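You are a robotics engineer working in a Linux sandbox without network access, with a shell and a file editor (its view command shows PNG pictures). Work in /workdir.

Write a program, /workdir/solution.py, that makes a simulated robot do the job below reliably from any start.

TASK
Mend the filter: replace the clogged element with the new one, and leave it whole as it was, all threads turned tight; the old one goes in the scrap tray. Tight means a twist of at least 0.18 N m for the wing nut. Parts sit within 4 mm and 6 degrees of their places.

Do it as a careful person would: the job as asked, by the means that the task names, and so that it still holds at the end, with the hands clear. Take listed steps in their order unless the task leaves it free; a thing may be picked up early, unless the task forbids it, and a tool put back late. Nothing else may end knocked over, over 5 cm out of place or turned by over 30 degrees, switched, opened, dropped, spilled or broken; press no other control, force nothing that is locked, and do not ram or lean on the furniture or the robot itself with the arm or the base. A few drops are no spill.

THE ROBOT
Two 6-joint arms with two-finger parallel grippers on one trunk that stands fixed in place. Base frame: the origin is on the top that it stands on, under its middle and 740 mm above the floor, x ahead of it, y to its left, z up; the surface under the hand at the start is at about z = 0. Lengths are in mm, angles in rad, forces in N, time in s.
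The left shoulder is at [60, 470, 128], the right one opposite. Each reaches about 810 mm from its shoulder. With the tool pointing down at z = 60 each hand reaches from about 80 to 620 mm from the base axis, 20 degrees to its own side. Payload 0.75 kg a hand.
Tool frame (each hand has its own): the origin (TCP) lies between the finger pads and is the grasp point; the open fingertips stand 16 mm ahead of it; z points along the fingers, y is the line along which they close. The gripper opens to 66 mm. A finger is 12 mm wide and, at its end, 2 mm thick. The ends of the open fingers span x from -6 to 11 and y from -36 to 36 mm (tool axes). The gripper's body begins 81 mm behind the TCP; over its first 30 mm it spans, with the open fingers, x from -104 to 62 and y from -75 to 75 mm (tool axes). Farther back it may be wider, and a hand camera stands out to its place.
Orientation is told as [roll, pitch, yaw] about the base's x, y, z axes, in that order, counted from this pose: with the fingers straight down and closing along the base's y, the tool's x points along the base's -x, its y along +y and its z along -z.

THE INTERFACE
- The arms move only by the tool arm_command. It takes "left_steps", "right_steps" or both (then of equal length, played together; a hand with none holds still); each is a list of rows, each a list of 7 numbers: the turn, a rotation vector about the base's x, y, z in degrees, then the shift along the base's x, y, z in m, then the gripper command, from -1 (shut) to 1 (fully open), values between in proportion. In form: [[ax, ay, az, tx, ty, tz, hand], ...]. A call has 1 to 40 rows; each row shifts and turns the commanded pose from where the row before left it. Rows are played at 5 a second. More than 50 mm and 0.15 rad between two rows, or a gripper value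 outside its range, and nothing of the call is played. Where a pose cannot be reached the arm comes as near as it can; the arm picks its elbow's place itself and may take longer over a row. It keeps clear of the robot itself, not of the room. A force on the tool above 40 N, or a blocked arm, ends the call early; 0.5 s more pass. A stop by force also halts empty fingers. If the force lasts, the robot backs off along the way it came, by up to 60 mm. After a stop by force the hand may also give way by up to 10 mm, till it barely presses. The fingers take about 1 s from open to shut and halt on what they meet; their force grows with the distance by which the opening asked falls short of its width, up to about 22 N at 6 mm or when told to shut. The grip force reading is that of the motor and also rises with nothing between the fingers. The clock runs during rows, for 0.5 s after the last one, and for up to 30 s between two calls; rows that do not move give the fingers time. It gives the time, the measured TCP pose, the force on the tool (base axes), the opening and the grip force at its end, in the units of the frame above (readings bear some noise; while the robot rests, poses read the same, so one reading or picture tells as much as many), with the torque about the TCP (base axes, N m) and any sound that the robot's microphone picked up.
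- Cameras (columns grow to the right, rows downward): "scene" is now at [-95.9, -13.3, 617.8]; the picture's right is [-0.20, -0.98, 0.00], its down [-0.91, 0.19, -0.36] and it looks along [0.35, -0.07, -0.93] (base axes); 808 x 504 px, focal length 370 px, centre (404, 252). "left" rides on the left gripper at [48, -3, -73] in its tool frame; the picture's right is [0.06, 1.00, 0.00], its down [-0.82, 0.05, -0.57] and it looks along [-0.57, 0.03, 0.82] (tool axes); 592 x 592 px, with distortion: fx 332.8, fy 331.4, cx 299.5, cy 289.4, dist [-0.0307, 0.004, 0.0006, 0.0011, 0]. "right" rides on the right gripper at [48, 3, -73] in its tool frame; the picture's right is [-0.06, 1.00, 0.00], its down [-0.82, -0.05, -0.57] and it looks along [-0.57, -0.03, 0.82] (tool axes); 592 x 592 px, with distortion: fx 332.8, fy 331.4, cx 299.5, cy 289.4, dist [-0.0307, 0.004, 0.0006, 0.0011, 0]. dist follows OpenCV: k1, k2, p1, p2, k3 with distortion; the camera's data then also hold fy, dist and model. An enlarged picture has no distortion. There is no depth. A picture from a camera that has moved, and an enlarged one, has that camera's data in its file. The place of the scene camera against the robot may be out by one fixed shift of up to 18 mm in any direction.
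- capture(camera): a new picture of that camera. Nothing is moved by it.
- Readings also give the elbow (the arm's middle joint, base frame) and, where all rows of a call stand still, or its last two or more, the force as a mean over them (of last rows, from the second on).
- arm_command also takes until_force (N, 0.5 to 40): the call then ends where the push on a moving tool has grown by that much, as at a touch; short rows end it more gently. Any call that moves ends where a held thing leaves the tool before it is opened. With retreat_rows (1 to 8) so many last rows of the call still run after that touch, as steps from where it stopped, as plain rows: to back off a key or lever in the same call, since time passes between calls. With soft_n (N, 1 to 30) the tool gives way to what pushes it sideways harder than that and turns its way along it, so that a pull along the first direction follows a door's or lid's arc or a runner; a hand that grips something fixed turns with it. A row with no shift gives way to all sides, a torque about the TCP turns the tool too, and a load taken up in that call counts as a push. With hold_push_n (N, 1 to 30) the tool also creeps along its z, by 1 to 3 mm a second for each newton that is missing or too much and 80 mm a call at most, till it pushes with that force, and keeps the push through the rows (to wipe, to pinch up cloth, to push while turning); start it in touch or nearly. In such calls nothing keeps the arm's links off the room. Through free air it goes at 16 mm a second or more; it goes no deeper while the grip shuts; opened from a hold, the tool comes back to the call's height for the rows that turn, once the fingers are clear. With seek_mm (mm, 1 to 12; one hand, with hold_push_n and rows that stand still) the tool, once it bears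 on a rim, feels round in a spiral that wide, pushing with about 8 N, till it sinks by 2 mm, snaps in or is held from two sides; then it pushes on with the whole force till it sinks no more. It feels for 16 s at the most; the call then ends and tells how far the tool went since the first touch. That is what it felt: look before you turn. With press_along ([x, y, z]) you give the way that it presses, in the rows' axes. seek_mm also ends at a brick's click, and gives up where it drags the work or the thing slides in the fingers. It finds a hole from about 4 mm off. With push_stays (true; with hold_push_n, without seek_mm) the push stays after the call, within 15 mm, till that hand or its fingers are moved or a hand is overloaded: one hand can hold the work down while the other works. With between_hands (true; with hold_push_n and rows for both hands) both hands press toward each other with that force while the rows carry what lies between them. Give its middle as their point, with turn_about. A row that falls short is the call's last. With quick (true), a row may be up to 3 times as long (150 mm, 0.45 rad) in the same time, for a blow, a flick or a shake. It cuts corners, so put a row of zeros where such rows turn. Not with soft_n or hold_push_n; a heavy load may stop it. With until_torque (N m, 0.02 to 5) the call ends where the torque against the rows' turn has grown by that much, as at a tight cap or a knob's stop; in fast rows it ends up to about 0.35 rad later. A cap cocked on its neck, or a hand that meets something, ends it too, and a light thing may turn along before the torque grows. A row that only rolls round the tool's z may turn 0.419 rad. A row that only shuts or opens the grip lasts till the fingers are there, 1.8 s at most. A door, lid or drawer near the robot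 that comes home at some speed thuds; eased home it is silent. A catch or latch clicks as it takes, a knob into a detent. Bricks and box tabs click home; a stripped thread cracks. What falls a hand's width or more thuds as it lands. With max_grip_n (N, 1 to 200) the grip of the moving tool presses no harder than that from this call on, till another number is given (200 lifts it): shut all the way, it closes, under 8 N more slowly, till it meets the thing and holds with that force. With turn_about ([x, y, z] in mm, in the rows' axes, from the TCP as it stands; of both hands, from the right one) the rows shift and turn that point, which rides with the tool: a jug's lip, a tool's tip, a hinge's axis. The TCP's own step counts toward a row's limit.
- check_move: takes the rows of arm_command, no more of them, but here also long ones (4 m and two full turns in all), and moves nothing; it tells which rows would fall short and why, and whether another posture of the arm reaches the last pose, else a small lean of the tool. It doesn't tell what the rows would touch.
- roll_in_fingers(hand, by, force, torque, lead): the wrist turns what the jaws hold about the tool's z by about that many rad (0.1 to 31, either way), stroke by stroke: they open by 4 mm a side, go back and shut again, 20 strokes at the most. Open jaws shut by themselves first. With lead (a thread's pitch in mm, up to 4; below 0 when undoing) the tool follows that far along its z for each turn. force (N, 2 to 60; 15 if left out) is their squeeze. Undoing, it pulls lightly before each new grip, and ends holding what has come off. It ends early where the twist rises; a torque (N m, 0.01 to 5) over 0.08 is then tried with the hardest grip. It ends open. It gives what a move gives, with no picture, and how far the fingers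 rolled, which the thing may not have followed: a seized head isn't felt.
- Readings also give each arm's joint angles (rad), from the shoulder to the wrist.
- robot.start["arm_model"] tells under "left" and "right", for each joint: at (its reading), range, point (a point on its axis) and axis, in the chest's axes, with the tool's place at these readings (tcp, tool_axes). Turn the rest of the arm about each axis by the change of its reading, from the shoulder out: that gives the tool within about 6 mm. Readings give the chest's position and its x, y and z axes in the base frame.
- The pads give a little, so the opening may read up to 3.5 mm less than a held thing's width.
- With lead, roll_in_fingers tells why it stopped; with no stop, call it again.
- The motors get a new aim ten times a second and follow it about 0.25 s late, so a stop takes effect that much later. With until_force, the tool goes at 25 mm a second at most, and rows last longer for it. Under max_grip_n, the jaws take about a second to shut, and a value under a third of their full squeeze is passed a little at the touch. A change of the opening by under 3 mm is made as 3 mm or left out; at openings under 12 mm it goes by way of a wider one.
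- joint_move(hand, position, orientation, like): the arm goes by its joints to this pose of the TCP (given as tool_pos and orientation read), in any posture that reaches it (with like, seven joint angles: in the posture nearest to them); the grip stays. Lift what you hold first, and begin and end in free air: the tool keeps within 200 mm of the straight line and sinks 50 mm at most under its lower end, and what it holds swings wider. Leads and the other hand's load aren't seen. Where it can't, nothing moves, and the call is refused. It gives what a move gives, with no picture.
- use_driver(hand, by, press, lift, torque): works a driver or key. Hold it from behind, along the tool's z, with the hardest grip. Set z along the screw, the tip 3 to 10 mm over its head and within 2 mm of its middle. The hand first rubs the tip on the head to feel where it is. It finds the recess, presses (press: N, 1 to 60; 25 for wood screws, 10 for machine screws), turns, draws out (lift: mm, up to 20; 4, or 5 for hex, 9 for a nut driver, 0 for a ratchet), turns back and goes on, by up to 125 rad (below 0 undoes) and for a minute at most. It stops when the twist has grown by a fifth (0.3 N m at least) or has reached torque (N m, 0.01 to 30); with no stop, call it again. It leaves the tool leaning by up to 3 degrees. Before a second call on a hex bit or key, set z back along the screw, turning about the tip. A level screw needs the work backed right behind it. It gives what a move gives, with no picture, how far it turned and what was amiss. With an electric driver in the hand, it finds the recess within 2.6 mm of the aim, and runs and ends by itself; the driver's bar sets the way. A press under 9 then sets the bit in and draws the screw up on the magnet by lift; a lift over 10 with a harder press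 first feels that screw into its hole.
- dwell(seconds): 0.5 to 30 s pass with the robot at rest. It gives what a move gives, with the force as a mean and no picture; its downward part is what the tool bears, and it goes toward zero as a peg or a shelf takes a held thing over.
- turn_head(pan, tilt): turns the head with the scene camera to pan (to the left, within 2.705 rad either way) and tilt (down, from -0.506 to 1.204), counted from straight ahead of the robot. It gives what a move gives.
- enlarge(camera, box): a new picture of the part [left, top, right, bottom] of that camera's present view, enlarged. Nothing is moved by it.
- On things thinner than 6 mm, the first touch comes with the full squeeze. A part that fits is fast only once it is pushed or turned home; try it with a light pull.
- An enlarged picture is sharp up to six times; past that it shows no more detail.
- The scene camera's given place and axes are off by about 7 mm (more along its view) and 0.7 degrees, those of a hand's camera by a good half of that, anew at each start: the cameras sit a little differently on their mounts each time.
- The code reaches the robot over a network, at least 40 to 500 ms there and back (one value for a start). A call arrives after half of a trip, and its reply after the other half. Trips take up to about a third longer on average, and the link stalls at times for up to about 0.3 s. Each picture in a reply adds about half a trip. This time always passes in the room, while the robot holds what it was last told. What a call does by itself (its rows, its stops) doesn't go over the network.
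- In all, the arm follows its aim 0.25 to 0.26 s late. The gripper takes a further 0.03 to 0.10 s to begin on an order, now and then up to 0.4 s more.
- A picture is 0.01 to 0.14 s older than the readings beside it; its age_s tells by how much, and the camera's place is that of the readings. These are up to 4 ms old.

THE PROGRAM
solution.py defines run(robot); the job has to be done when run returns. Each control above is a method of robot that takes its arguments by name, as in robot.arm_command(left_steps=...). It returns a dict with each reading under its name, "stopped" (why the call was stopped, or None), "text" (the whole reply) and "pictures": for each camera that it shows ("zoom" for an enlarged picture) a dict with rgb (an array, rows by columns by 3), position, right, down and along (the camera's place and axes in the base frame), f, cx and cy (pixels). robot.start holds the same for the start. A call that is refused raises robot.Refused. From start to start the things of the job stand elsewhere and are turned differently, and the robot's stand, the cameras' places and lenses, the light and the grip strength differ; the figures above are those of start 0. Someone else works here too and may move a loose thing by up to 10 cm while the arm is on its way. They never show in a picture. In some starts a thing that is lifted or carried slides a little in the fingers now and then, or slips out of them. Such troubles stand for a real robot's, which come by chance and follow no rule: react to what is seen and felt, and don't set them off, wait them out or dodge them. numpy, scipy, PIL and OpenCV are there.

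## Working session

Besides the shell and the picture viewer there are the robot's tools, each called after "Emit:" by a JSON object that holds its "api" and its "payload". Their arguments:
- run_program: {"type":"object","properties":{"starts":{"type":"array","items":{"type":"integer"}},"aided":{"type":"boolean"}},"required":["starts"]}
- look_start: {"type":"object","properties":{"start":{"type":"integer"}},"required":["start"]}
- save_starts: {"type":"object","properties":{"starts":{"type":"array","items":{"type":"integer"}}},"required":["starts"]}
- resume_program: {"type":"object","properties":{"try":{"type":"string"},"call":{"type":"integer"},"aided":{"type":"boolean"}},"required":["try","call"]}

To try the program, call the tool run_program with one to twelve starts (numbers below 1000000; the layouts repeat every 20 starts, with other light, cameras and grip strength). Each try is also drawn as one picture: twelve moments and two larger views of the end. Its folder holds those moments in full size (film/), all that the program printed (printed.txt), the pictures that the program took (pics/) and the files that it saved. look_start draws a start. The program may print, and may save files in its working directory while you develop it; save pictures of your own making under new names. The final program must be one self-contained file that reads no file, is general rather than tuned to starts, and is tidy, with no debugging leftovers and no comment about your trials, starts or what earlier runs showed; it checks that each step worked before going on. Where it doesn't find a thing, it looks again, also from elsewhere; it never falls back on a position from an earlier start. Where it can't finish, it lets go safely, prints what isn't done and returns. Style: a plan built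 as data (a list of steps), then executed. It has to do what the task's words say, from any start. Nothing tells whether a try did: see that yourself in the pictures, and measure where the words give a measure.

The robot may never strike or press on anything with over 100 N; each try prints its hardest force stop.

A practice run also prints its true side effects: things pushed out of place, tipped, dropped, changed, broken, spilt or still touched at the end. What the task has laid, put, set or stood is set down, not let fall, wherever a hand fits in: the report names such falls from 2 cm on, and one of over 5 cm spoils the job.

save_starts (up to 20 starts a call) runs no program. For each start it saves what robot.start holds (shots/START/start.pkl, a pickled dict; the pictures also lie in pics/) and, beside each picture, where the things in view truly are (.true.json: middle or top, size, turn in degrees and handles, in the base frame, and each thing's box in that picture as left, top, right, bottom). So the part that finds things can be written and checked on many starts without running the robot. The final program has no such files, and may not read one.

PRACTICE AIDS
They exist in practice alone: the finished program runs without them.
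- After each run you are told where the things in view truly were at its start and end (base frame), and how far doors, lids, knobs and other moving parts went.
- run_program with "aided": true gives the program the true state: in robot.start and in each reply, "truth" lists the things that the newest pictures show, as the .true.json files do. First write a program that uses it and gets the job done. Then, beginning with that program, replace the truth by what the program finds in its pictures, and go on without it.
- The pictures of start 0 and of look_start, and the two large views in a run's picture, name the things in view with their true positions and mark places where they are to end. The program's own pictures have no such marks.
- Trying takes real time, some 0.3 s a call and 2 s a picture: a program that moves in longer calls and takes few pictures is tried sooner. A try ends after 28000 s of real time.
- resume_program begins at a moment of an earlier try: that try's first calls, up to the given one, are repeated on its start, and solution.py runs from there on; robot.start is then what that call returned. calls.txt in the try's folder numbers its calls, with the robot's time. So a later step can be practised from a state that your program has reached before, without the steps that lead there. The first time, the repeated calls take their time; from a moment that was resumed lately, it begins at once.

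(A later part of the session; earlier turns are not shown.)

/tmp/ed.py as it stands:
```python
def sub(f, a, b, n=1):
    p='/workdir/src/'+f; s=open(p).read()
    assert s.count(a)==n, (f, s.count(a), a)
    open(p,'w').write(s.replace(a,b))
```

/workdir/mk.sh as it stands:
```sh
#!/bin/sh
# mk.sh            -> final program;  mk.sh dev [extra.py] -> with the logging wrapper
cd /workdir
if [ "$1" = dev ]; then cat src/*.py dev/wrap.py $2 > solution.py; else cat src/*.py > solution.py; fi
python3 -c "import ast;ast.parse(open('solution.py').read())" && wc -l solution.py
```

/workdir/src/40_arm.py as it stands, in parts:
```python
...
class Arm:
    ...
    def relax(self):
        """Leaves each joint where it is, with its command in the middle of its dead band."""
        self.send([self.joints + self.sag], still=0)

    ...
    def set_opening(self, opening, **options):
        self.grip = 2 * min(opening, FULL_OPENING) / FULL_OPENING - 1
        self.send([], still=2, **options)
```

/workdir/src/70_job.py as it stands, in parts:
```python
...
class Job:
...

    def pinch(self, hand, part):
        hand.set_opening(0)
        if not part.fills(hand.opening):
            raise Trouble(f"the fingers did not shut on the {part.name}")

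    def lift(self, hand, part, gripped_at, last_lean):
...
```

```bash
cd /workdir && cat src/10_geom.py src/20_shapes.py; cat dev/wrap.py dev/x_drop.py; cat /tmp/ed.py; cat tools/tr.sh
```

```text
import copy
from collections import namedtuple
from contextlib import suppress
from dataclasses import dataclass, field, replace
from functools import cached_property, lru_cache, partial

import cv2
import numpy as np
from scipy.ndimage import gaussian_filter1d, maximum_filter1d
from scipy.spatial import ConvexHull
from scipy.spatial.transform import Rotation

UP = np.array([0.0, 0.0, 1.0])
LEVEL = np.array([1.0, 1.0, 0.0])
FINGERS_DOWN = np.diag([-1.0, 1.0, -1.0])


# ---------------------------------------------------------------- geometry

def rot(vector):
    return Rotation.from_rotvec(vector).as_matrix()


def rotvec(matrix):
    return Rotation.from_matrix(matrix).as_rotvec()


def unit(vector):
    return np.asarray(vector, float) / np.linalg.norm(vector)


def apart(a, b):
    """The distance between places as seen from above."""
    return np.linalg.norm(np.subtract(a, b)[..., :2], axis=-1)


def wrap(angle, period=2 * np.pi):
    return (angle + period / 2) % period - period / 2


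def swing(a, b):
    """The smallest turn that lays direction a on direction b."""
    axis = np.cross(a, b)
    size = np.linalg.norm(axis)
    return rot(axis / size * np.arctan2(size, np.dot(a, b))) if size > 1e-9 else np.eye(3)


class Pose:
    """A rigid frame: axes R (as columns) and origin p."""

    def __init__(self, R=np.eye(3), p=(0, 0, 0)):
        self.R, self.p = np.array(R, float), np.array(p, float)

    def __matmul__(self, other):
        return Pose(self.R @ other.R, self.R @ other.p + self.p)

    def __call__(self, points):
        return np.asarray(points, float) @ self.R.T + self.p

    @property
    def inv(self):
        return Pose(self.R.T, -self.R.T @ self.p)

    @property
    def z(self):
        return self.R[:, 2]

    @property
    def tilt(self):
        return np.degrees(np.arccos(np.clip(self.R[2, 2], -1, 1)))

    @property
    def yaw(self):
        return np.arctan2(-self.R[0, 1], self.R[1, 1])

    def shifted(self, shift):
        return Pose(self.R, self.p + shift)

    def turned(self, turn, about):
        return Pose(turn @ self.R, turn @ (self.p - about) + about)


def standing(place, yaw=0.0):
    return Pose(rot(UP * yaw), place)


# ---------------------------------------------------------------- shapes (mm; each stands on its own origin)

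@dataclass(eq=False)
class Solid:
    """The convex hull of some points, in one colour.

    weight tells how far its outline is trusted; a round face with facing 1 or -1 shows only from above or below.
    """
    points: np.ndarray
    colour: str = ""
    weight: float = 1.0
    facing: int = 0

    @cached_property
    def planes(self):
        return np.unique(ConvexHull(self.points, qhull_options="QJ").equations.round(3), axis=0)

    def distance(self, points):
        """How far points are outside of it, at the least."""
        return (points @ self.planes[:, :3].T + self.planes[:, 3]).max(axis=-1)


def room_among(solids, points):
    return np.min([solid.distance(points) for solid in solids], axis=0)


def lathe(*profile, sides=48, at=(0, 0)):
    angles = np.arange(sides) * 2 * np.pi / sides
    return np.array([[at[0] + r * np.cos(a), at[1] + r * np.sin(a), z] for r, z in profile for a in angles])


def block(xs, ys, zs):
    return np.array([[x, y, z] for x in xs for y in ys for z in zs], float)


def base_shape():
    solids = [Solid(block((-54.4, 54.4), (-74, 74), (0, PLATE_TOP)), "dark")]
    solids += [Solid(lathe((5.3, 10.5), sides=6, at=(x, y)), "light", 2) for x in (-43.4, 43.4) for y in (-63, 63)]
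    for side in (-1, 1):
        port = Pose([[1, 0, 0], [0, 0, side], [0, -side, 0]], (0, 0, 53.7))
        solids += [Solid(port(lathe((4.8, 63), (4.8, 81.8), sides=24)), "yellow", 2),
                   Solid(port(lathe((8.5, 56), (8.5, 63), sides=6)), "yellow", 0),
                   Solid(block((-13.2, 13.2), (38 * side, 54.3 * side), (6, 65.9)), "light", 0.3)]
    return solids + [Solid(lathe((40.5, 30), (40.5, 75)), "light", 0), Solid(lathe((38, 77)), "dark", 0.3),
                     Solid(lathe((BOWL_RADIUS, 77), (BOWL_RADIUS, BOWL_RIM)), "light")]


def stud_shape(foot):
    return [Solid(lathe((5, foot), (4.5, STUD_TOP), sides=16), "stud", 0)] if foot < STUD_TOP else []


def bores(radius, height, colour="bore"):
    return [Solid(lathe((radius, z), sides=24), colour, facing=facing) for z, facing in ((0, -1), (height, 1))]


def nut_shape():
    wing = ((6, 2), (6, 12), (13.5, 23.5), (20, 23.5), (21.8, 20.4), (19.1, 8.5))
    wings = [Solid(np.array([[x, side * y, z] for x in (-2.1, 2.1) for y, z in wing]), "brass") for side in (-1, 1)]
    return wings + [Solid(lathe((9, 0), (9, 12.2)), "brass")] + bores(4.3, 12.2)


def cover_shape():
    return [Solid(lathe((39, 0), (39, 45.8), (17, 52)), "paint"), Solid(lathe((16.5, 52), (16.5, 67)), "paint"),
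            Solid(lathe((5.6, 68), sides=24), "black", 2, facing=1), Solid(lathe((33.5, 0)), "bore", 0.5, facing=-1)]


def spring_shape(coil_weight=0):
    lower, upper = lathe((14, 0), (14, 1.2)), lathe((14, 14.8), (14, 16))
    return [Solid(lower, "steel"), Solid(upper, "steel"), Solid(lathe((12.2, 1.5), (12.2, 14.5)), "coil", coil_weight),
            Solid(lower, "steel", facing=-1), Solid(upper, "steel", facing=1)] + bores(6.2, 16)


def element_shape(wall, cap, bore):
    return [Solid(lathe((27.5, 0), (27.5, 66)), wall), Solid(lathe((27.5, 0), (27.5, 1)), cap, facing=-1),
            Solid(lathe((27.5, 65), (27.5, 66)), cap, facing=1)] + bores(6.8, 66, bore)


def finger_shape(opening):
    """The two fingers, in the tool's frame."""
    return [Solid(np.vstack([block((-2.5, 7.5), side * (opening / 2 + np.array([0, 2])), [16]),
                             block((-25.5, 15), side * (opening / 2 + np.array([8.4, 23])), [-25])]), "black")
            for side in (-1, 1)]


def placed(solids, pose, weight=1.0):
    return [replace(solid, points=pose(solid.points), weight=solid.weight * weight) for solid in solids]


def all_points(solids):
    return np.vstack([solid.points for solid in solids])


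STUD_TOP, BOWL_RIM, BOWL_RADIUS, PLATE_TOP, TRAY_FLOOR = 158.0, 82.5, 32.5, 6.6, 4.0
BASE = base_shape()
TRAY = [Solid(np.vstack([block((-66, 66), (-71, 71), [0]), block((-70, 70), (-75, 75), [30])]), "red")]
TRAY_WALLS = [block(xs, ys, (0, 30)) for side in (-1, 1)
              for xs, ys in (((63 * side, 70 * side), (-75, 75)), ((-70, 70), (68 * side, 75 * side)))]
FILTER_ENVELOPES = [BASE[0].points, block((-14, 14), (-82, 82), (0, 66)), lathe((41, 0), (41, 77), sides=12),
                    lathe((15, 0), (15, STUD_TOP), sides=8)]
LEAFLET = [Solid(np.vstack([block((-96, -94), (-210, 210), [0]), block((54, 56), (-210, 210), [259])]), "paper")]
LEAFLET_FRAME = np.vstack([LEAFLET[0].points, block([96], (-210, 210), [0])])
BEHIND_LEAFLET = Solid(np.vstack([LEAFLET[0].points, block([700], (-210, 210), (0, 259))]))
MAST = np.vstack([lathe((30, 0), sides=8), lathe((30, 570), sides=8, at=(-120, 0))])
MAST_FOOT = [Solid(lathe((62, 0), (62, 15), sides=16), "light")]
ARM_FOOT = lathe((80, 0), (60, 190), sides=12)


# ================= DEV WRAPPER
import pickle as _pk, sys as _sys, os as _os, time as _time, traceback as _tb, copy as _copy
np.set_printoptions(precision=1, suppress=True, linewidth=200)
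exec(open('/workdir/dev/util.py').read())
np.set_printoptions(precision=1, suppress=True, linewidth=200)
import builtins as _bi
_TF = []
def print(*a, **k):
    if not _TF: _TF.append(open('trace.txt', 'w'))
    _bi.print(*a, file=_TF[0], flush=True)
    t = str(a[0]) if a else ''
    if t.startswith(('END', 'Not done', 'Traceback', '!', 'Done')) or (t.startswith('  ') and not t.startswith('    ')): _bi.print(f'[{_D.n}]', *a)
class _D: n = 0; log = []; job = None; k = 0; fits = []; t = 0; truth = {}
class _Robot:
    def __init__(s, r): s.r = r; s.start = r.start; s.Refused = r.Refused
    def __getattr__(s, name):
        def f(**k):
            _D.n += 1
            r = getattr(s.r, name)(**k)
            _D.t = r.get('t', _D.t)
            rec = {a: b for a, b in r.items() if a != 'pictures'}
            rec.update(n=_D.n, name=name, args=k); _D.log.append(rec)
            for t in r.get('truth') or []:
                if 'centre' in t: _D.truth[t['name']] = (_D.n, t)
            if r.get('stopped') or 'seek_mm' in k or 'out of reach' in r.get('text', ''):
                h = 'left' if 'left_steps' in k or k.get('hand') == 'left' else 'right'
                print(f'    [{_D.n}] STOP', r.get('stopped'), '|', [l for l in r['text'].split('\n') if not l.startswith(('t:', 'left', 'right', 'chest', 'head', 'stopped'))], r.get(h + '_tool_pos'), r.get(h + '_contact_force'), r.get(h + '_moment'))
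            return r
        return f
_locate = locate
_TN = {'wing nut': 'wing nut', 'cover': 'filter cover', 'spring': 'hold-down spring', 'new element': 'new element', 'clogged element': 'clogged element'}
def _truth(name):
    n, t = _D.truth.get(_TN.get(name, name), (None, None))
    return '' if t is None else f"TRUE[{n}] {t['centre'][:2]} z{t['foot_top_z']} yaw{t['yaw']} tilt{t['tilt']}"
def locate(view, bodies, own, starts, doubt, slack, pivot):
    t0 = _time.time()
    pose, share = _locate(view, bodies, own, starts, doubt, slack, pivot)
    fr = _sys._getframe(1)
    while fr.f_code.co_name in ('<genexpr>', 'best_of'): fr = fr.f_back
    who = fr.f_code.co_name; part = fr.f_locals.get('part') or (fr.f_locals['self'].held if who == 'see_load' else None)
    part = part or next((p for p in _D.job.bench.parts.values() if p.loose_shape is bodies[own][0]), None)
    name = part.name if part is not None and who != 'pin' else ''
    d = pose(pivot) - starts[0](pivot)
    print(f'    [{_D.n}] {_D.t:.0f}s {who} {name} share {share:.2f} moved {d} at {pose.p} tilt {np.degrees(pose.z[:2]) if pose.tilt < 30 or pose.tilt > 150 else round(pose.tilt)} yaw {np.degrees(pose.yaw):.0f}', _truth(name), f'({_time.time()-t0:.1f}s)')
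    B = list(bodies); B[own] = (B[own][0], pose); _D.k += 1
    _os.makedirs('dbg', exist_ok=True)
    im = overlay(view, B, [own]); cv2.putText(im, f'{_D.n} {who} {name} {share:.2f}', (3, 18), 0, 0.6, (255, 255, 0), 2)
    cv2.imwrite(f'dbg/{_D.n:04d}_{_D.k:03d}_{who}.jpg', im[..., ::-1], [1, 88])
    _D.fits.append(dict(n=_D.n, who=who, name=name, cam=(view.camera.R, view.camera.p), gains=view.gains, own=own, doubt=doubt, slack=slack, pivot=pivot,
        starts=[(s.R, s.p) for s in starts], pose=(pose.R, pose.p), share=share,
        bodies=[([(s.points.astype(np.float32), s.colour, s.weight, s.facing) for s in S], (P.R, P.p)) for S, P in bodies]))
    return pose, share
def _trace(cls, name, after=None):
    f = getattr(cls, name)
    def g(self, *a, **k):
        r = f(self, *a, **k)
        if after: after(self, a, k, r)
        return r
    setattr(cls, name, g)
def _show(h, what):
    print(f'    [{_D.n}] {_D.t:.0f}s {what} {h.side[0]} at {h.pose.p} yaw {np.degrees(h.pose.yaw):.0f} J6 {h.joints[5]:.2f} o {h.opening} F {h.reading("contact_force")} M {h.reading("moment").tolist()}',
          f'load {h.load.p} {np.degrees(h.load.z[:2])}' if h.held else '', 'off', h.offset, 'sag', (h.sag * 1000).round().astype(int))
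_trace(Hand, 'settle', lambda s, a, k, r: _show(s, f'settle miss {s.pose.p - a[0].p}'))
_trace(Hand, 'touch_down', lambda s, a, k, r: _show(s, f'touch_down {r}'))
_trace(Hand, 'ease_to', lambda s, a, k, r: _show(s, f'ease_to {r} miss {s.pose.p - a[0].p}'))
_trace(Hand, 'set_opening', lambda s, a, k, r: _show(s, f'opening'))
_trace(Job, 'cross', lambda s, a, k, r: _show(a[0], f'cross miss {a[0].pose.p - a[1].p}'))
_trace(Hand, 'roll', lambda s, a, k, r: _show(s, f'roll {a[0]:.1f} {r}'))
_trace(Hand, 'turn_on', lambda s, a, k, r: print(f'    [{_D.n}] turn_on J6 {s.joints[5]:.3f} M {s.twist} o {s.opening}'))
_trace(Job, 'twist_home', lambda s, a, k, r: print(f'! twist_home {r} M {a[0].twist} friction {a[1]:.2f}'))
_trace(Bench, 'route', lambda s, a, k, r: a[1] is a[0].pose and print('    route', a[0].name, a[1].p, f'tilt {a[1].tilt:.0f} yaw {np.degrees(a[1].yaw):.0f}', a[2] and a[2].p, r and (r.hand.side, r.last_lean, round(np.degrees(r.pose.yaw)))))
_trace(Bench, 'landing', lambda s, a, k, r: print('    landing', k, r and (r[0], a[0].lean, round(np.degrees(r[1].yaw)))))
_trace(Bench, 'way_out', lambda s, a, k, r: print('! way_out', a[0].name, a[0].pose(a[0].middle), r[0] and (r[0].hand.side, r[0].pose.p, round(180 - r[0].pose.tilt), round(np.degrees(r[0].pose.yaw))), r[1]))
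_init = Job.__init__
def _i(self, robot): _init(self, robot); _D.job = self
Job.__init__ = _i
_carry = carry_out
def _snap(job):
    H = [{k: v for k, v in h.__dict__.items() if k in ('lens', 'lens_share', 'gains', 'skew', 'offset', 'trim', 'in_hand', 'gripped', 'grip_width', 'lean', 'knows_filter', 'resting', 'sag', 'command', 'command_known', 'grip')} for h in job.hands]
    enc = lambda v: ('POSE', v.R, v.p) if isinstance(v, Pose) else v
    return dict(hands=[{k: _copy.deepcopy(enc(v)) for k, v in h.items()} for h in H], held=[h.held and h.held.name for h in job.hands],
        bench={k: _copy.deepcopy(enc(v)) for k, v in job.bench.__dict__.items() if k in ('filter', 'tray', 'leaflet', 'head', 'scene_shift', 'gains', 'bad_spots')},
        parts={n: {k: _copy.deepcopy(enc(v)) for k, v in p.__dict__.items() if k in ('place', 'pose')} for n, p in job.bench.parts.items()},
        state={k: v for k, v in job.link.state.items() if k != 'pictures'})
_D.snaps = {}
def carry_out(job, action, names, **kw):
    k = [i for i, s in enumerate(PLAN) if s[1] is action and s[2] == names][0]
    print(f'=== STEP {k} at call {_D.n}, t={_D.t}'); _D.snaps[k] = (_D.n, _snap(job))
    return _carry(job, action, names, **kw)
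def restore(robot, run_name, step):
    """A job in the state that an earlier run had before a step."""
    S = _pk.load(open(f'/workdir/runs/{run_name}/snaps.pkl', 'rb')); n, s = S['snaps'][step]; _D.n = n
    start = dict(s['state']); start['pictures'] = S['pictures']; start.update({k: v for k, v in robot.start.items() if k != 'pictures'})
    robot.start = start
    job = Job(robot); dec = lambda v: Pose(v[1], v[2]) if isinstance(v, tuple) and len(v) == 3 and isinstance(v[0], str) else v
    for h, d, held in zip(job.hands, s['hands'], s['held']):
        h.__dict__.update({k: dec(v) for k, v in d.items()}); h.held = held and job.bench.parts[held]
    job.bench.__dict__.update({k: dec(v) for k, v in s['bench'].items()})
    for n, d in s['parts'].items(): job.bench.parts[n].__dict__.update({k: dec(v) for k, v in d.items()})
    for p in job.bench.parts.values():
        if p.pose is None: p.place = None
    if S['overview']:
        v = View.__new__(View); v.__dict__.update(S['overview']); v.rgb = v.rgb.astype(np.float32); v.camera = Pose(*v.camera); job.bench.overview = v
    return job
_run = run
def run(robot):
    r = _Robot(robot); t0 = _time.time(); c0 = _time.process_time()
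    try: (dev_run if 'dev_run' in globals() else _run)(r)
    except Exception: print(_tb.format_exc())
    finally:
        print(f'END calls {_D.n} sim {_D.t} real {_time.time()-t0:.0f} cpu {_time.process_time()-c0:.0f}')
        _pk.dump(_D.log, open('log.pkl', 'wb')); _pk.dump(_D.fits, open('fits.pkl', 'wb'))
        ov = _D.job and _D.job.bench.overview
        _D.job and _D.snaps.setdefault('end', (_D.n, _snap(_D.job)))
        _pk.dump(dict(snaps=_D.snaps, pictures=r.start.get('pictures'), overview=ov and {**ov.__dict__, 'rgb': ov.rgb.astype(np.float16), 'camera': (ov.camera.R, ov.camera.p)}), open('snaps.pkl', 'wb'))

# practice only: lets each part fall once on its way
_cross0 = Job.cross
class _F: done = set(); rng = None; names = ('wing nut', 'cover', 'spring', 'new element', 'clogged element'); p = 0.6
def _cross(self, hand, goal):
    if _F.rng is None: _F.rng = np.random.default_rng(int(abs(self.link.robot.start['left_tool_pos'][0]) * 1000 + abs(self.link.robot.start['right_tool_pos'][1]) * 77) + 5)
    part = hand.held
    if part and part.name in _F.names and part.name not in _F.done and apart(hand.pose.p, goal.p) > 110:
        _F.done.add(part.name)
        if _F.rng.random() < _F.p:
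            way = self.bench.crossing(hand, goal)
            ok = [k for k in range(2, len(way) - 1) if apart(hand.forward(way[k])[0].p + hand.offset, self.bench.filter.p) > 95] or [len(way) - 2]
            k = _F.rng.choice(ok)
            way = way[:k + 1]; way[-1] = way[-1] + np.array([0, 0, 0, _F.rng.uniform(-0.4, 0.4), _F.rng.uniform(-0.5, 0.5), 0])
            hand.through(way)
            print(f'! DROP {part.name} from {hand.load.p}')
            hand.set_opening(66); hand.set_opening(0)
            hand.resting = False
            self.feel_grip(hand)
    return _cross0(self, hand, goal)
Job.cross = _cross
def sub(f, a, b, n=1):
    p='/workdir/src/'+f; s=open(p).read()
    assert s.count(a)==n, (f, s.count(a), a)
    open(p,'w').write(s.replace(a,b))
#!/bin/sh
# tr.sh run from to [grep -v pattern]
awk -v a=$2 -v b=$3 '{ if (match($0,/\[[0-9]+\]/)) n=substr($0,RSTART+1,RLENGTH-2)+0; if (n>=a && n<=b) print }' /workdir/runs/$1/trace.txt | grep -v "${4:-zzzz}" | sed -e 's/ sag \[.*//' -e 's/ (0\.[0-9]s)//' -e 's/  */ /g' -e "s/the force on the tool changed by as much as was asked; the commanded pose now lies on the row's line, as far along as the tool got/UF/" -e 's/stopped in //' | cut -c1-${W:-210}
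```

```bash
cd /workdir && cat /tmp/s1.py; python3 /tmp/s1.py 2>&1 | tail -30; ls runs | tail -30
```

```text
import pickle, glob, numpy as np
np.set_printoptions(precision=2, suppress=True, linewidth=200)
rows=[]
for d in sorted(glob.glob('/workdir/runs/02[346]_start*')):
    L=pickle.load(open(d+'/log.pkl','rb'))
    last={}
    for r in L:
        if r['name']=='arm_command':
            side='left' if 'left_steps' in r['args'] else 'right'
            st=np.array(r['args'][side+'_steps'])
            if side in last and np.abs(st[:,:6]).max()<1e-9 and st[0,6]==-1 and last[side][side+'_opening']>r[side+'_opening']+10 and r[side+'_opening']>10:
                a=last[side]; p0=np.array(a[side+'_tool_pos']); p1=np.array(r[side+'_tool_pos'])
                sh=np.array([60,470 if side=='left' else -470,0]); rad=(p0-sh)*[1,1,0]; reach=np.linalg.norm(rad); rad/=reach
                F=np.array(a[side+'_contact_force'])
                rows.append((p1[2]-p0[2], (p1-p0)@rad, F[2], F@rad, reach, r[side+'_opening'], p0[2]))
            last[side]=r
R=np.array(rows); print(len(R))
for name,m in (('nut',(R[:,5]<20)&(R[:,6]>120)),('other',~((R[:,5]<20)&(R[:,6]>120)))):
    S=R[m]; print(name,len(S),'dz pct',np.percentile(S[:,0],[0.5,2,10,50,90,98,99.5]))
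    A=np.c_[np.ones(len(S)),S[:,1:4]]; c=np.linalg.lstsq(A,S[:,0],rcond=None)[0]; print(' coef 1,drad,Fz,Frad',c,'sd',S[:,0].std(),'res',(S[:,0]-A@c).std())
    A=np.c_[np.ones(len(S)),S[:,2:4]]; c=np.linalg.lstsq(A,S[:,0],rcond=None)[0]; print(' coef 1,Fz,Frad',c,'res',(S[:,0]-A@c).std())
1280
nut 1015 dz pct [-3.   -2.3  -1.    0.1   0.7   1.7   2.68]
 coef 1,drad,Fz,Frad [-0.24  0.09 -0.46  0.11] sd 0.8025596896033667 res 0.5811859976193537
 coef 1,Fz,Frad [-0.24 -0.47  0.11] res 0.5831699717897845
other 265 dz pct [-3.4  -2.74 -1.8  -0.5   0.5   2.22  3.1 ]
 coef 1,drad,Fz,Frad [-0.08  0.59 -0.26  0.04] sd 1.0336789310184624 res 0.6873732568192781
 coef 1,Fz,Frad [-0.05 -0.36  0.02] res 0.7671863013958318
024_start49
024_start50
024_start51
024_start52
024_start53
024_start54
025_start55
025_start56
025_start57
025_start58
025_start59
025_start60
025_start61
025_start62
025_start63
025_start64
025_start65
025_start66
026_start56
026_start63
026_start65
026_start66
026_start67
026_start68
026_start69
026_start70
026_start71
026_start72
026_start73
026_start74
```

```bash
cd /workdir && cat src/30_vision.py
```

```text
# ---------------------------------------------------------------- pictures

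TABLE_GREEN = np.array([80.0, 117.0, 91.0])
PLAIN_COLOURS = ("cream", "steel", "brown")
FAIR_SHARE, GOOD_SHARE, SURE_SHARE = 0.45, 0.55, 0.72


def ramp(value, low, high):
    return np.clip((value - low) / (high - low), 0, 1)


def shade(rgb, colour):
    """How much white-balanced pixels look like a colour, from 0 to 1."""
    r, g, b = np.moveaxis(rgb + 5.0, -1, 0)
    top = np.maximum(np.maximum(r, g), b)
    greyness = np.minimum(np.minimum(r, g), b) / top
    if colour == "green":
        return ramp(g / r, 1.12, 1.32) * ramp(g / b, 1.0, 1.14) * ramp(g, 18, 34)
    if colour == "blue":
        return ramp(b / r, 1.2, 1.55) * ramp(b / g, 0.95, 1.15) * ramp(b, 20, 40)
    if colour in ("yellow", "cream"):
        return ramp(g / b, 1.4, 1.8) * ramp(r / g, 0.85, 1.0) * ramp(r / g, 2.1, 1.7) * ramp(r, 25, 50)
    if colour == "brass":
        return ramp(g / b, 1.2, 1.55) * ramp(r / g, 0.76, 0.9) * ramp(r / g, 2.1, 1.7) * ramp(r, 8, 16)
    if colour == "bore":
        return ramp(top, 110, 55)
    if colour == "brown":
        return ramp(r / g, 1.02, 1.12) * ramp(r / g, 1.8, 1.5) * ramp(g / b, 2.1, 1.7) * ramp(r, 14, 26) * ramp(r, 150, 110)
    if colour == "grime":
        return ramp(r / g, 1.0, 1.12) * ramp(r / g, 2.7, 2.2) * ramp(g / b, 3.0, 2.3) * ramp(top, 160, 120)
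    if colour == "red":
        return ramp(r / g, 1.7, 2.3) * ramp(g / b, 1.7, 1.3) * ramp(r, 30, 60)
    if colour == "light":
        return ramp(greyness, 0.7, 0.84) * ramp(top, 65, 115)
    if colour == "paper":
        return ramp(greyness, 0.68, 0.8) * ramp(top, 128, 162)
    if colour == "steel":
        return ramp(greyness, 0.72, 0.85) * ramp(top, 45, 75)
    if colour == "coil":
        return ramp(greyness, 0.72, 0.85)
    if colour == "dark":
        return ramp(top, 120, 85) * (1 - shade(rgb, "green")) * (1 - shade(rgb, "blue")) * (1 - shade(rgb, "yellow"))
    if colour == "black":
        return ramp(top, 55, 32)
    if colour == "paint":
        return np.maximum(ramp(b / r, 1.1, 1.45) * ramp(b / g, 0.95, 1.12) * ramp(b, 14, 28), 0.3 * shade(rgb, "light"))
    raise ValueError(colour)


def white_balance(rgb, last_gains):
    """Gains that give the table its usual green; the last ones if too little of it shows."""
    pixels = cv2.blur(rgb, (5, 5))[::4, ::4].reshape(-1, 3).astype(float)
    r, g, b = pixels.T
    table = pixels[(g > 1.18 * r) & (g > 1.03 * b) & (g > 45)]
    if len(table) < 0.04 * len(pixels):
        return np.array(last_gains)
    lit = table[table[:, 1] >= np.percentile(table[:, 1], 30)]
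    return TABLE_GREEN / np.median(lit, axis=0)


class View:
    """A picture with its camera."""

    def __init__(self, picture, gains=(1.0, 1.0, 1.0)):
        rgb = np.asarray(picture["rgb"])
        self.f = picture["f"]
        self.centre = np.array([picture["cx"], picture["cy"]]) - 0.5
        if picture.get("dist") is not None:
            lens = np.array([[self.f, 0, self.centre[0]], [0, picture["fy"], self.centre[1]], [0, 0, 1]])
            ideal = lens.copy()
            ideal[1, 1] = self.f
            rgb = cv2.undistort(rgb, lens, np.array(picture["dist"], float), None, ideal)
        self.gains = white_balance(rgb, gains)
        self.rgb = (cv2.GaussianBlur(rgb.astype(np.float32), (0, 0), 0.7) * self.gains).astype(np.float32)
        self.size = np.array(rgb.shape[1::-1])
        axes = np.array([picture["right"], picture["down"], picture["along"]]).T
        self.camera = Pose(Rotation.from_matrix(axes).as_matrix(), picture["position"])

    def taken_from(self, camera):
        view = copy.copy(self)
        view.camera = camera
        return view

    def project(self, points):
        local = self.camera.inv(points)
        return self.centre + self.f * local[..., :2] / np.maximum(local[..., 2:], 5.0)

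    def rays(self, pixels):
        flat = (np.asarray(pixels, float) - self.centre) / self.f
        return np.concatenate([flat, np.ones_like(flat[..., :1])], axis=-1) @ self.camera.R.T

    def at_height(self, pixels, z):
        rays = self.rays(pixels)
        return self.camera.p + rays * (z - self.camera.p[2]) / rays[..., 2:]

    def shows(self, pixels, margin=0):
        return np.all((pixels >= margin) & (pixels <= self.size - 1 - margin), axis=-1)

    def sample(self, pixels):
        pixels = pixels.astype(np.float32)
        return cv2.remap(self.rgb, pixels[..., 0], pixels[..., 1], cv2.INTER_LINEAR, borderMode=cv2.BORDER_REPLICATE)


# ---------------------------------------------------------------- fitting shapes to pictures

def paint(view, bodies):
    """Draws bodies, given as (solids, pose), far to near. Returns the picture of solid numbers and the outlines."""
    drawn = []
    for number, (solids, pose) in enumerate(bodies):
        for solid in solids:
            world = pose(solid.points)
            a, b, c = world[:3]
            if view.camera.inv(world)[:, 2].min() < 8 or solid.facing * np.cross(b - a, c - b) @ (view.camera.p - a) < 0:
                continue
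            pixels = view.project(world)
            hull = cv2.convexHull(pixels.astype(np.float32), returnPoints=False)[:, 0]
            drawn.append((number, solid, hull, pixels[hull]))
    labels = np.full(view.size[::-1], -1, np.int32)
    for label, (_, _, _, outline) in enumerate(drawn):
        cv2.fillConvexPoly(labels, np.round(np.clip(outline, -8000, 8000) * 8).astype(np.int32), label, shift=3)
    return labels, drawn


def outline_points(view, bodies, own, spacing=3.0):
    """Points on the visible colour borders of body number own: places on it, outward normals, colours."""
    labels, drawn = paint(view, bodies)
    colours = np.array([solid.colour for _, solid, _, _ in drawn] + [""])
    found = []
    for label, (number, solid, hull, outline) in enumerate(drawn):
        if number != own or not solid.weight:
            continue
        sides = np.roll(outline, -1, axis=0) - outline
        lengths = np.linalg.norm(sides, axis=1) + 1e-9
        ends = np.cumsum(lengths)
        marks = np.arange(spacing / 2, ends[-1], max(spacing, ends[-1] / 250))
        side = np.searchsorted(ends, marks)
        share = (1 - (ends[side] - marks) / lengths[side])[:, None]
        places = solid.points[hull[side]] * (1 - share) + solid.points[np.roll(hull, -1)[side]] * share
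        normals = sides[side, ::-1] * [1, -1] / lengths[side, None]
        pixels = view.project(bodies[own][1](places))
        keep = view.shows(pixels, 6)
        places, normals, pixels = places[keep], normals[keep], pixels[keep]
        inner, outer = (labels[tuple(np.round(pixels + k * normals).astype(int).T[::-1])] for k in (-1.5, 3.5))
        keep = (inner == label) & (outer < label) & (colours[outer] != solid.colour)
        if keep.any():
            found.append((solid, places[keep], normals[keep]))
    return found


def find_borders(view, pixels, normals, colour, reach):
    """Along each normal, the offset in pixels at which the colour ends, and how clearly it does."""
    steps = np.arange(-reach - 4, reach + 5)
    profile = view.sample(pixels[:, None] + steps[:, None] * normals[:, None])
    member = shade(profile, colour)
    middle = np.arange(4, len(steps) - 4)
    drop = sum(member[:, middle - k] - member[:, middle + k] for k in (1, 2, 3)) / 3
    change = np.linalg.norm(profile[:, middle - 1] - profile[:, middle + 1], axis=2)
    if reach <= 6 and colour in PLAIN_COLOURS:
        contrast = change / (np.linalg.norm(profile[:, middle - 1], axis=2) + 30)
        drop = np.maximum(drop, 0.6 * member[:, middle - 2] * ramp(contrast, 0.03, 0.2))
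    change /= change.max(axis=1, keepdims=True) + 1e-6
    best = np.argmax(drop * (0.7 + 0.3 * change) - 0.25 * (steps[middle] / reach) ** 2, axis=1)
    rows = np.arange(len(pixels))
    window = profile[rows[:, None], best[:, None] + np.arange(1, 8)]
    contrast = window[:, 0] - window[:, -1]
    inside = np.einsum("nkc,nc->nk", window - window[:, -1:], contrast) / (np.sum(contrast ** 2, 1)[:, None] + 1e-6)
    return steps[middle][best] + np.clip(inside.sum(axis=1) - 3.5, -2, 2), drop[rows, best]


def fit(view, bodies, own, slack, pivot=(0, 0, 0), reaches=(18, 13, 9, 6, 4, 3, 3)):
    """Moves body number own onto its borders in the picture.

    slack: how far it may be off, as (shift x, y, z in mm, turn x, y, z in degrees) about the pivot on it.
    Returns its pose and the share of its outline that the picture bears out.
    """
    bodies = list(bodies)
    solids, first = bodies[own]
    pose, share = first, 0.0
    stiffness = 1 / (np.array(slack, float) * np.repeat([1, np.pi / 180], 3)) ** 2
    for reach in reaches:
        bodies[own] = (solids, pose)
        groups = outline_points(view, bodies, own)
        if sum(len(places) for _, places, _ in groups) < 12:
            return pose, 0.0
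        columns = []
        for solid, places, normals in groups:
            pixels = view.project(pose(places))
            offset, clear = find_borders(view, pixels, normals, solid.colour, reach)
            columns.append((places, normals, pixels + offset[:, None] * normals,
                            ramp(clear, 0.2, 0.5), np.full(len(places), solid.weight)))
        places, normals, targets, clear, weight = map(np.concatenate, zip(*columns))
        for _ in range(4):
            world, centre = pose(places), pose(pivot)
            local = view.camera.inv(world)
            miss = np.sum((targets - view.project(world)) * normals, axis=1)
            pull = np.column_stack([normals, -np.sum(normals * local[:, :2], axis=1) / local[:, 2]])
            pull = (pull * view.f / local[:, 2:]) @ view.camera.R.T
            jacobian = np.hstack([pull, np.cross(world - centre, pull)])
            trust = 0.3 * weight * clear / (1 + (miss / (reach / 4)) ** 2) / max(1.0, reach / 4) ** 2
            moved = np.r_[centre - first(pivot), rotvec(pose.R @ first.R.T)]
            step = np.linalg.solve((jacobian.T * trust) @ jacobian + np.diag(stiffness),
                                   (jacobian.T * trust) @ miss - stiffness * moved)
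            pose = pose.turned(rot(step[3:]), centre).shifted(step[:3])
        share = np.sum(weight * clear * (np.abs(miss) < 1.5)) / np.sum(weight)
    return pose, share


def sweep(view, bodies, own, radius):
    """Slides a body's outline over the picture. Returns the best shift in pixels and its score from 0 to 1."""
    groups = outline_points(view, bodies, own, spacing=6.0)
    if not groups:
        return np.zeros(2), 0.0
    scale, span = 2, int(radius / 2) + 1
    small = cv2.GaussianBlur(cv2.resize(view.rgb, None, fx=1 / scale, fy=1 / scale, interpolation=cv2.INTER_AREA), (0, 0), 0.6)
    border, maps = span + 3, {}
    score, total = np.zeros((2 * span + 1, 2 * span + 1), np.float32), 0.0
    for solid, places, normals in groups:
        if solid.colour not in maps:
            maps[solid.colour] = np.pad(cv2.GaussianBlur(shade(small, solid.colour), (0, 0), 1.0), border)
        pixels = view.project(bodies[own][1](places)) / scale
        for sign in (1, -1):
            for u, v in np.round(pixels - sign * 2 * normals).astype(int) + border:
                score += sign * solid.weight * maps[solid.colour][v - span:v + span + 1, u - span:u + span + 1]
        total += solid.weight * len(places)
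    v, u = np.unravel_index(np.argmax(score), score.shape)
    return scale * np.array([u - span, v - span], float), score[v, u] / total


def best_of(finds, enough=np.inf):
    """Of (pose, share) pairs, the first with share enough, else the best."""
    best = (None, 0.0)
    for found in finds:
        if found[1] >= best[1]:
            best = found
        if best[1] > enough:
            break
    return best


def locate(view, bodies, own, starts, doubt, slack, pivot):
    """Looks for body number own within doubt mm of each start pose. Returns the best pose and its share."""
    bodies, found = list(bodies), []
    solids = bodies[own][0]
    for start in starts:
        bodies[own] = (solids, start)
        radius = doubt * view.f / max(view.camera.inv(start(pivot))[2], 40)
        shift, score = sweep(view, bodies, own, min(radius, 200))
        centre = view.project(start(pivot))
        turned = start.turned(swing(view.rays(centre), view.rays(centre + shift)), view.camera.p)
        found.append((score, Pose(start.R, turned(pivot) - start.R @ pivot)))
    fits = []
    for _, pose in sorted(found, key=lambda entry: -entry[0])[:3]:
        bodies[own] = (solids, pose)
        fits.append(fit(view, bodies, own, slack, pivot))
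    return best_of(fits)


def coils_shown(view, pose):
    """How clearly the side of a spring at a pose is striped by its coils, from 0 to 1."""
    x, y, _ = pose.inv(view.camera.p)
    angles, heights = np.meshgrid(np.arctan2(y, x) + np.linspace(-0.4, 0.4, 9), np.linspace(2, 14, 48))
    side = np.dstack([12 * np.cos(angles), 12 * np.sin(angles), heights])
    light = np.log(view.sample(view.project(pose(side))).sum(axis=2).mean(axis=1) + 30)
    return ramp(np.median(np.abs(light - gaussian_filter1d(light, 5))), 0.1, 0.22)


def covered(view, bodies, margin):
    """Where the picture shows one of the bodies, or is within a margin of pixels of it."""
    return cv2.dilate((paint(view, bodies)[0] >= 0).astype(np.uint8), np.ones((2 * margin + 1,) * 2)) > 0


def patches(view, colour, left_out):
    """The middle and the area of each patch of a colour."""
    mask = ((shade(view.rgb, colour) > 0.5) & ~left_out).astype(np.uint8)
    mask = cv2.morphologyEx(mask, cv2.MORPH_CLOSE, np.ones((3, 3)))
    outlines = cv2.findContours(mask, cv2.RETR_EXTERNAL, cv2.CHAIN_APPROX_SIMPLE)[0]
    moments = [cv2.moments(cv2.convexHull(outline)) for outline in outlines]
    return [(np.array([m["m10"], m["m01"]]) / m["m00"], m["m00"]) for m in moments if m["m00"] > 20]


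def picture_area(view, points):
    return cv2.contourArea(cv2.convexHull(view.project(points).astype(np.float32)))


def open_share(view, bodies, own):
    """How much of body number own the picture shows."""
    labels, drawn = paint(view, bodies)
    solids, pose = bodies[own]
    shown = np.isin(labels, [label for label, entry in enumerate(drawn) if entry[0] == own])
    return shown.sum() / picture_area(view, pose(all_points(solids)))


def likely_places(view, shape, colour, known):
    """Places on the table where a patch of the colour that is no known body has about the size of the shape."""
    points, found = all_points(shape), []
    green = cv2.erode((shade(view.rgb, "green") > 0.5).astype(np.uint8), np.ones((7, 7)))
    if not green.any():
        return []
    table, middle = cv2.convexHull(cv2.findNonZero(green)), (points.min(axis=0) + points.max(axis=0)) / 2
    for pixel, area in patches(view, colour, covered(view, known, 3)):
        place = view.at_height(pixel, middle[2]) - middle
        if view.rays(pixel)[2] < -0.2 and cv2.pointPolygonTest(table, view.project(place).tolist(), False) > 0:
            ratio = area / picture_area(view, points + place)
            if 0.15 < ratio < 2.2:
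                found.append((abs(np.log(ratio / 0.85)), place))
    return [place for _, place in sorted(found, key=lambda entry: entry[0])]


def box_around(view, points, margin, least):
    """A box of the picture's own proportions that holds the points and a margin in pixels."""
    pixels = np.clip(view.project(points), 0, view.size)
    low, high = pixels.min(axis=0) - margin, pixels.max(axis=0) + margin
    size = view.size * np.clip(((high - low) / view.size).max(), least, 0.98)
    corner = np.clip((low + high - size) / 2, 0, view.size - size)
    return [int(x) for x in np.r_[corner, corner + size]]
```

```bash
cd /workdir && cp -r src /tmp/src_bak8 && python3 - <<'E'
exec(open('/tmp/ed.py').read())
sub('70_job.py', '''    def pinch(self, hand, part):
        hand.set_opening(0)
''', '''    def pinch(self, hand, part):
        """Shuts the fingers with the arm relaxed, so that it does not creep meanwhile."""
        hand.relax()
        hand.set_opening(0)
''')
E
sh mk.sh dev
```

```text
1930 solution.py
```

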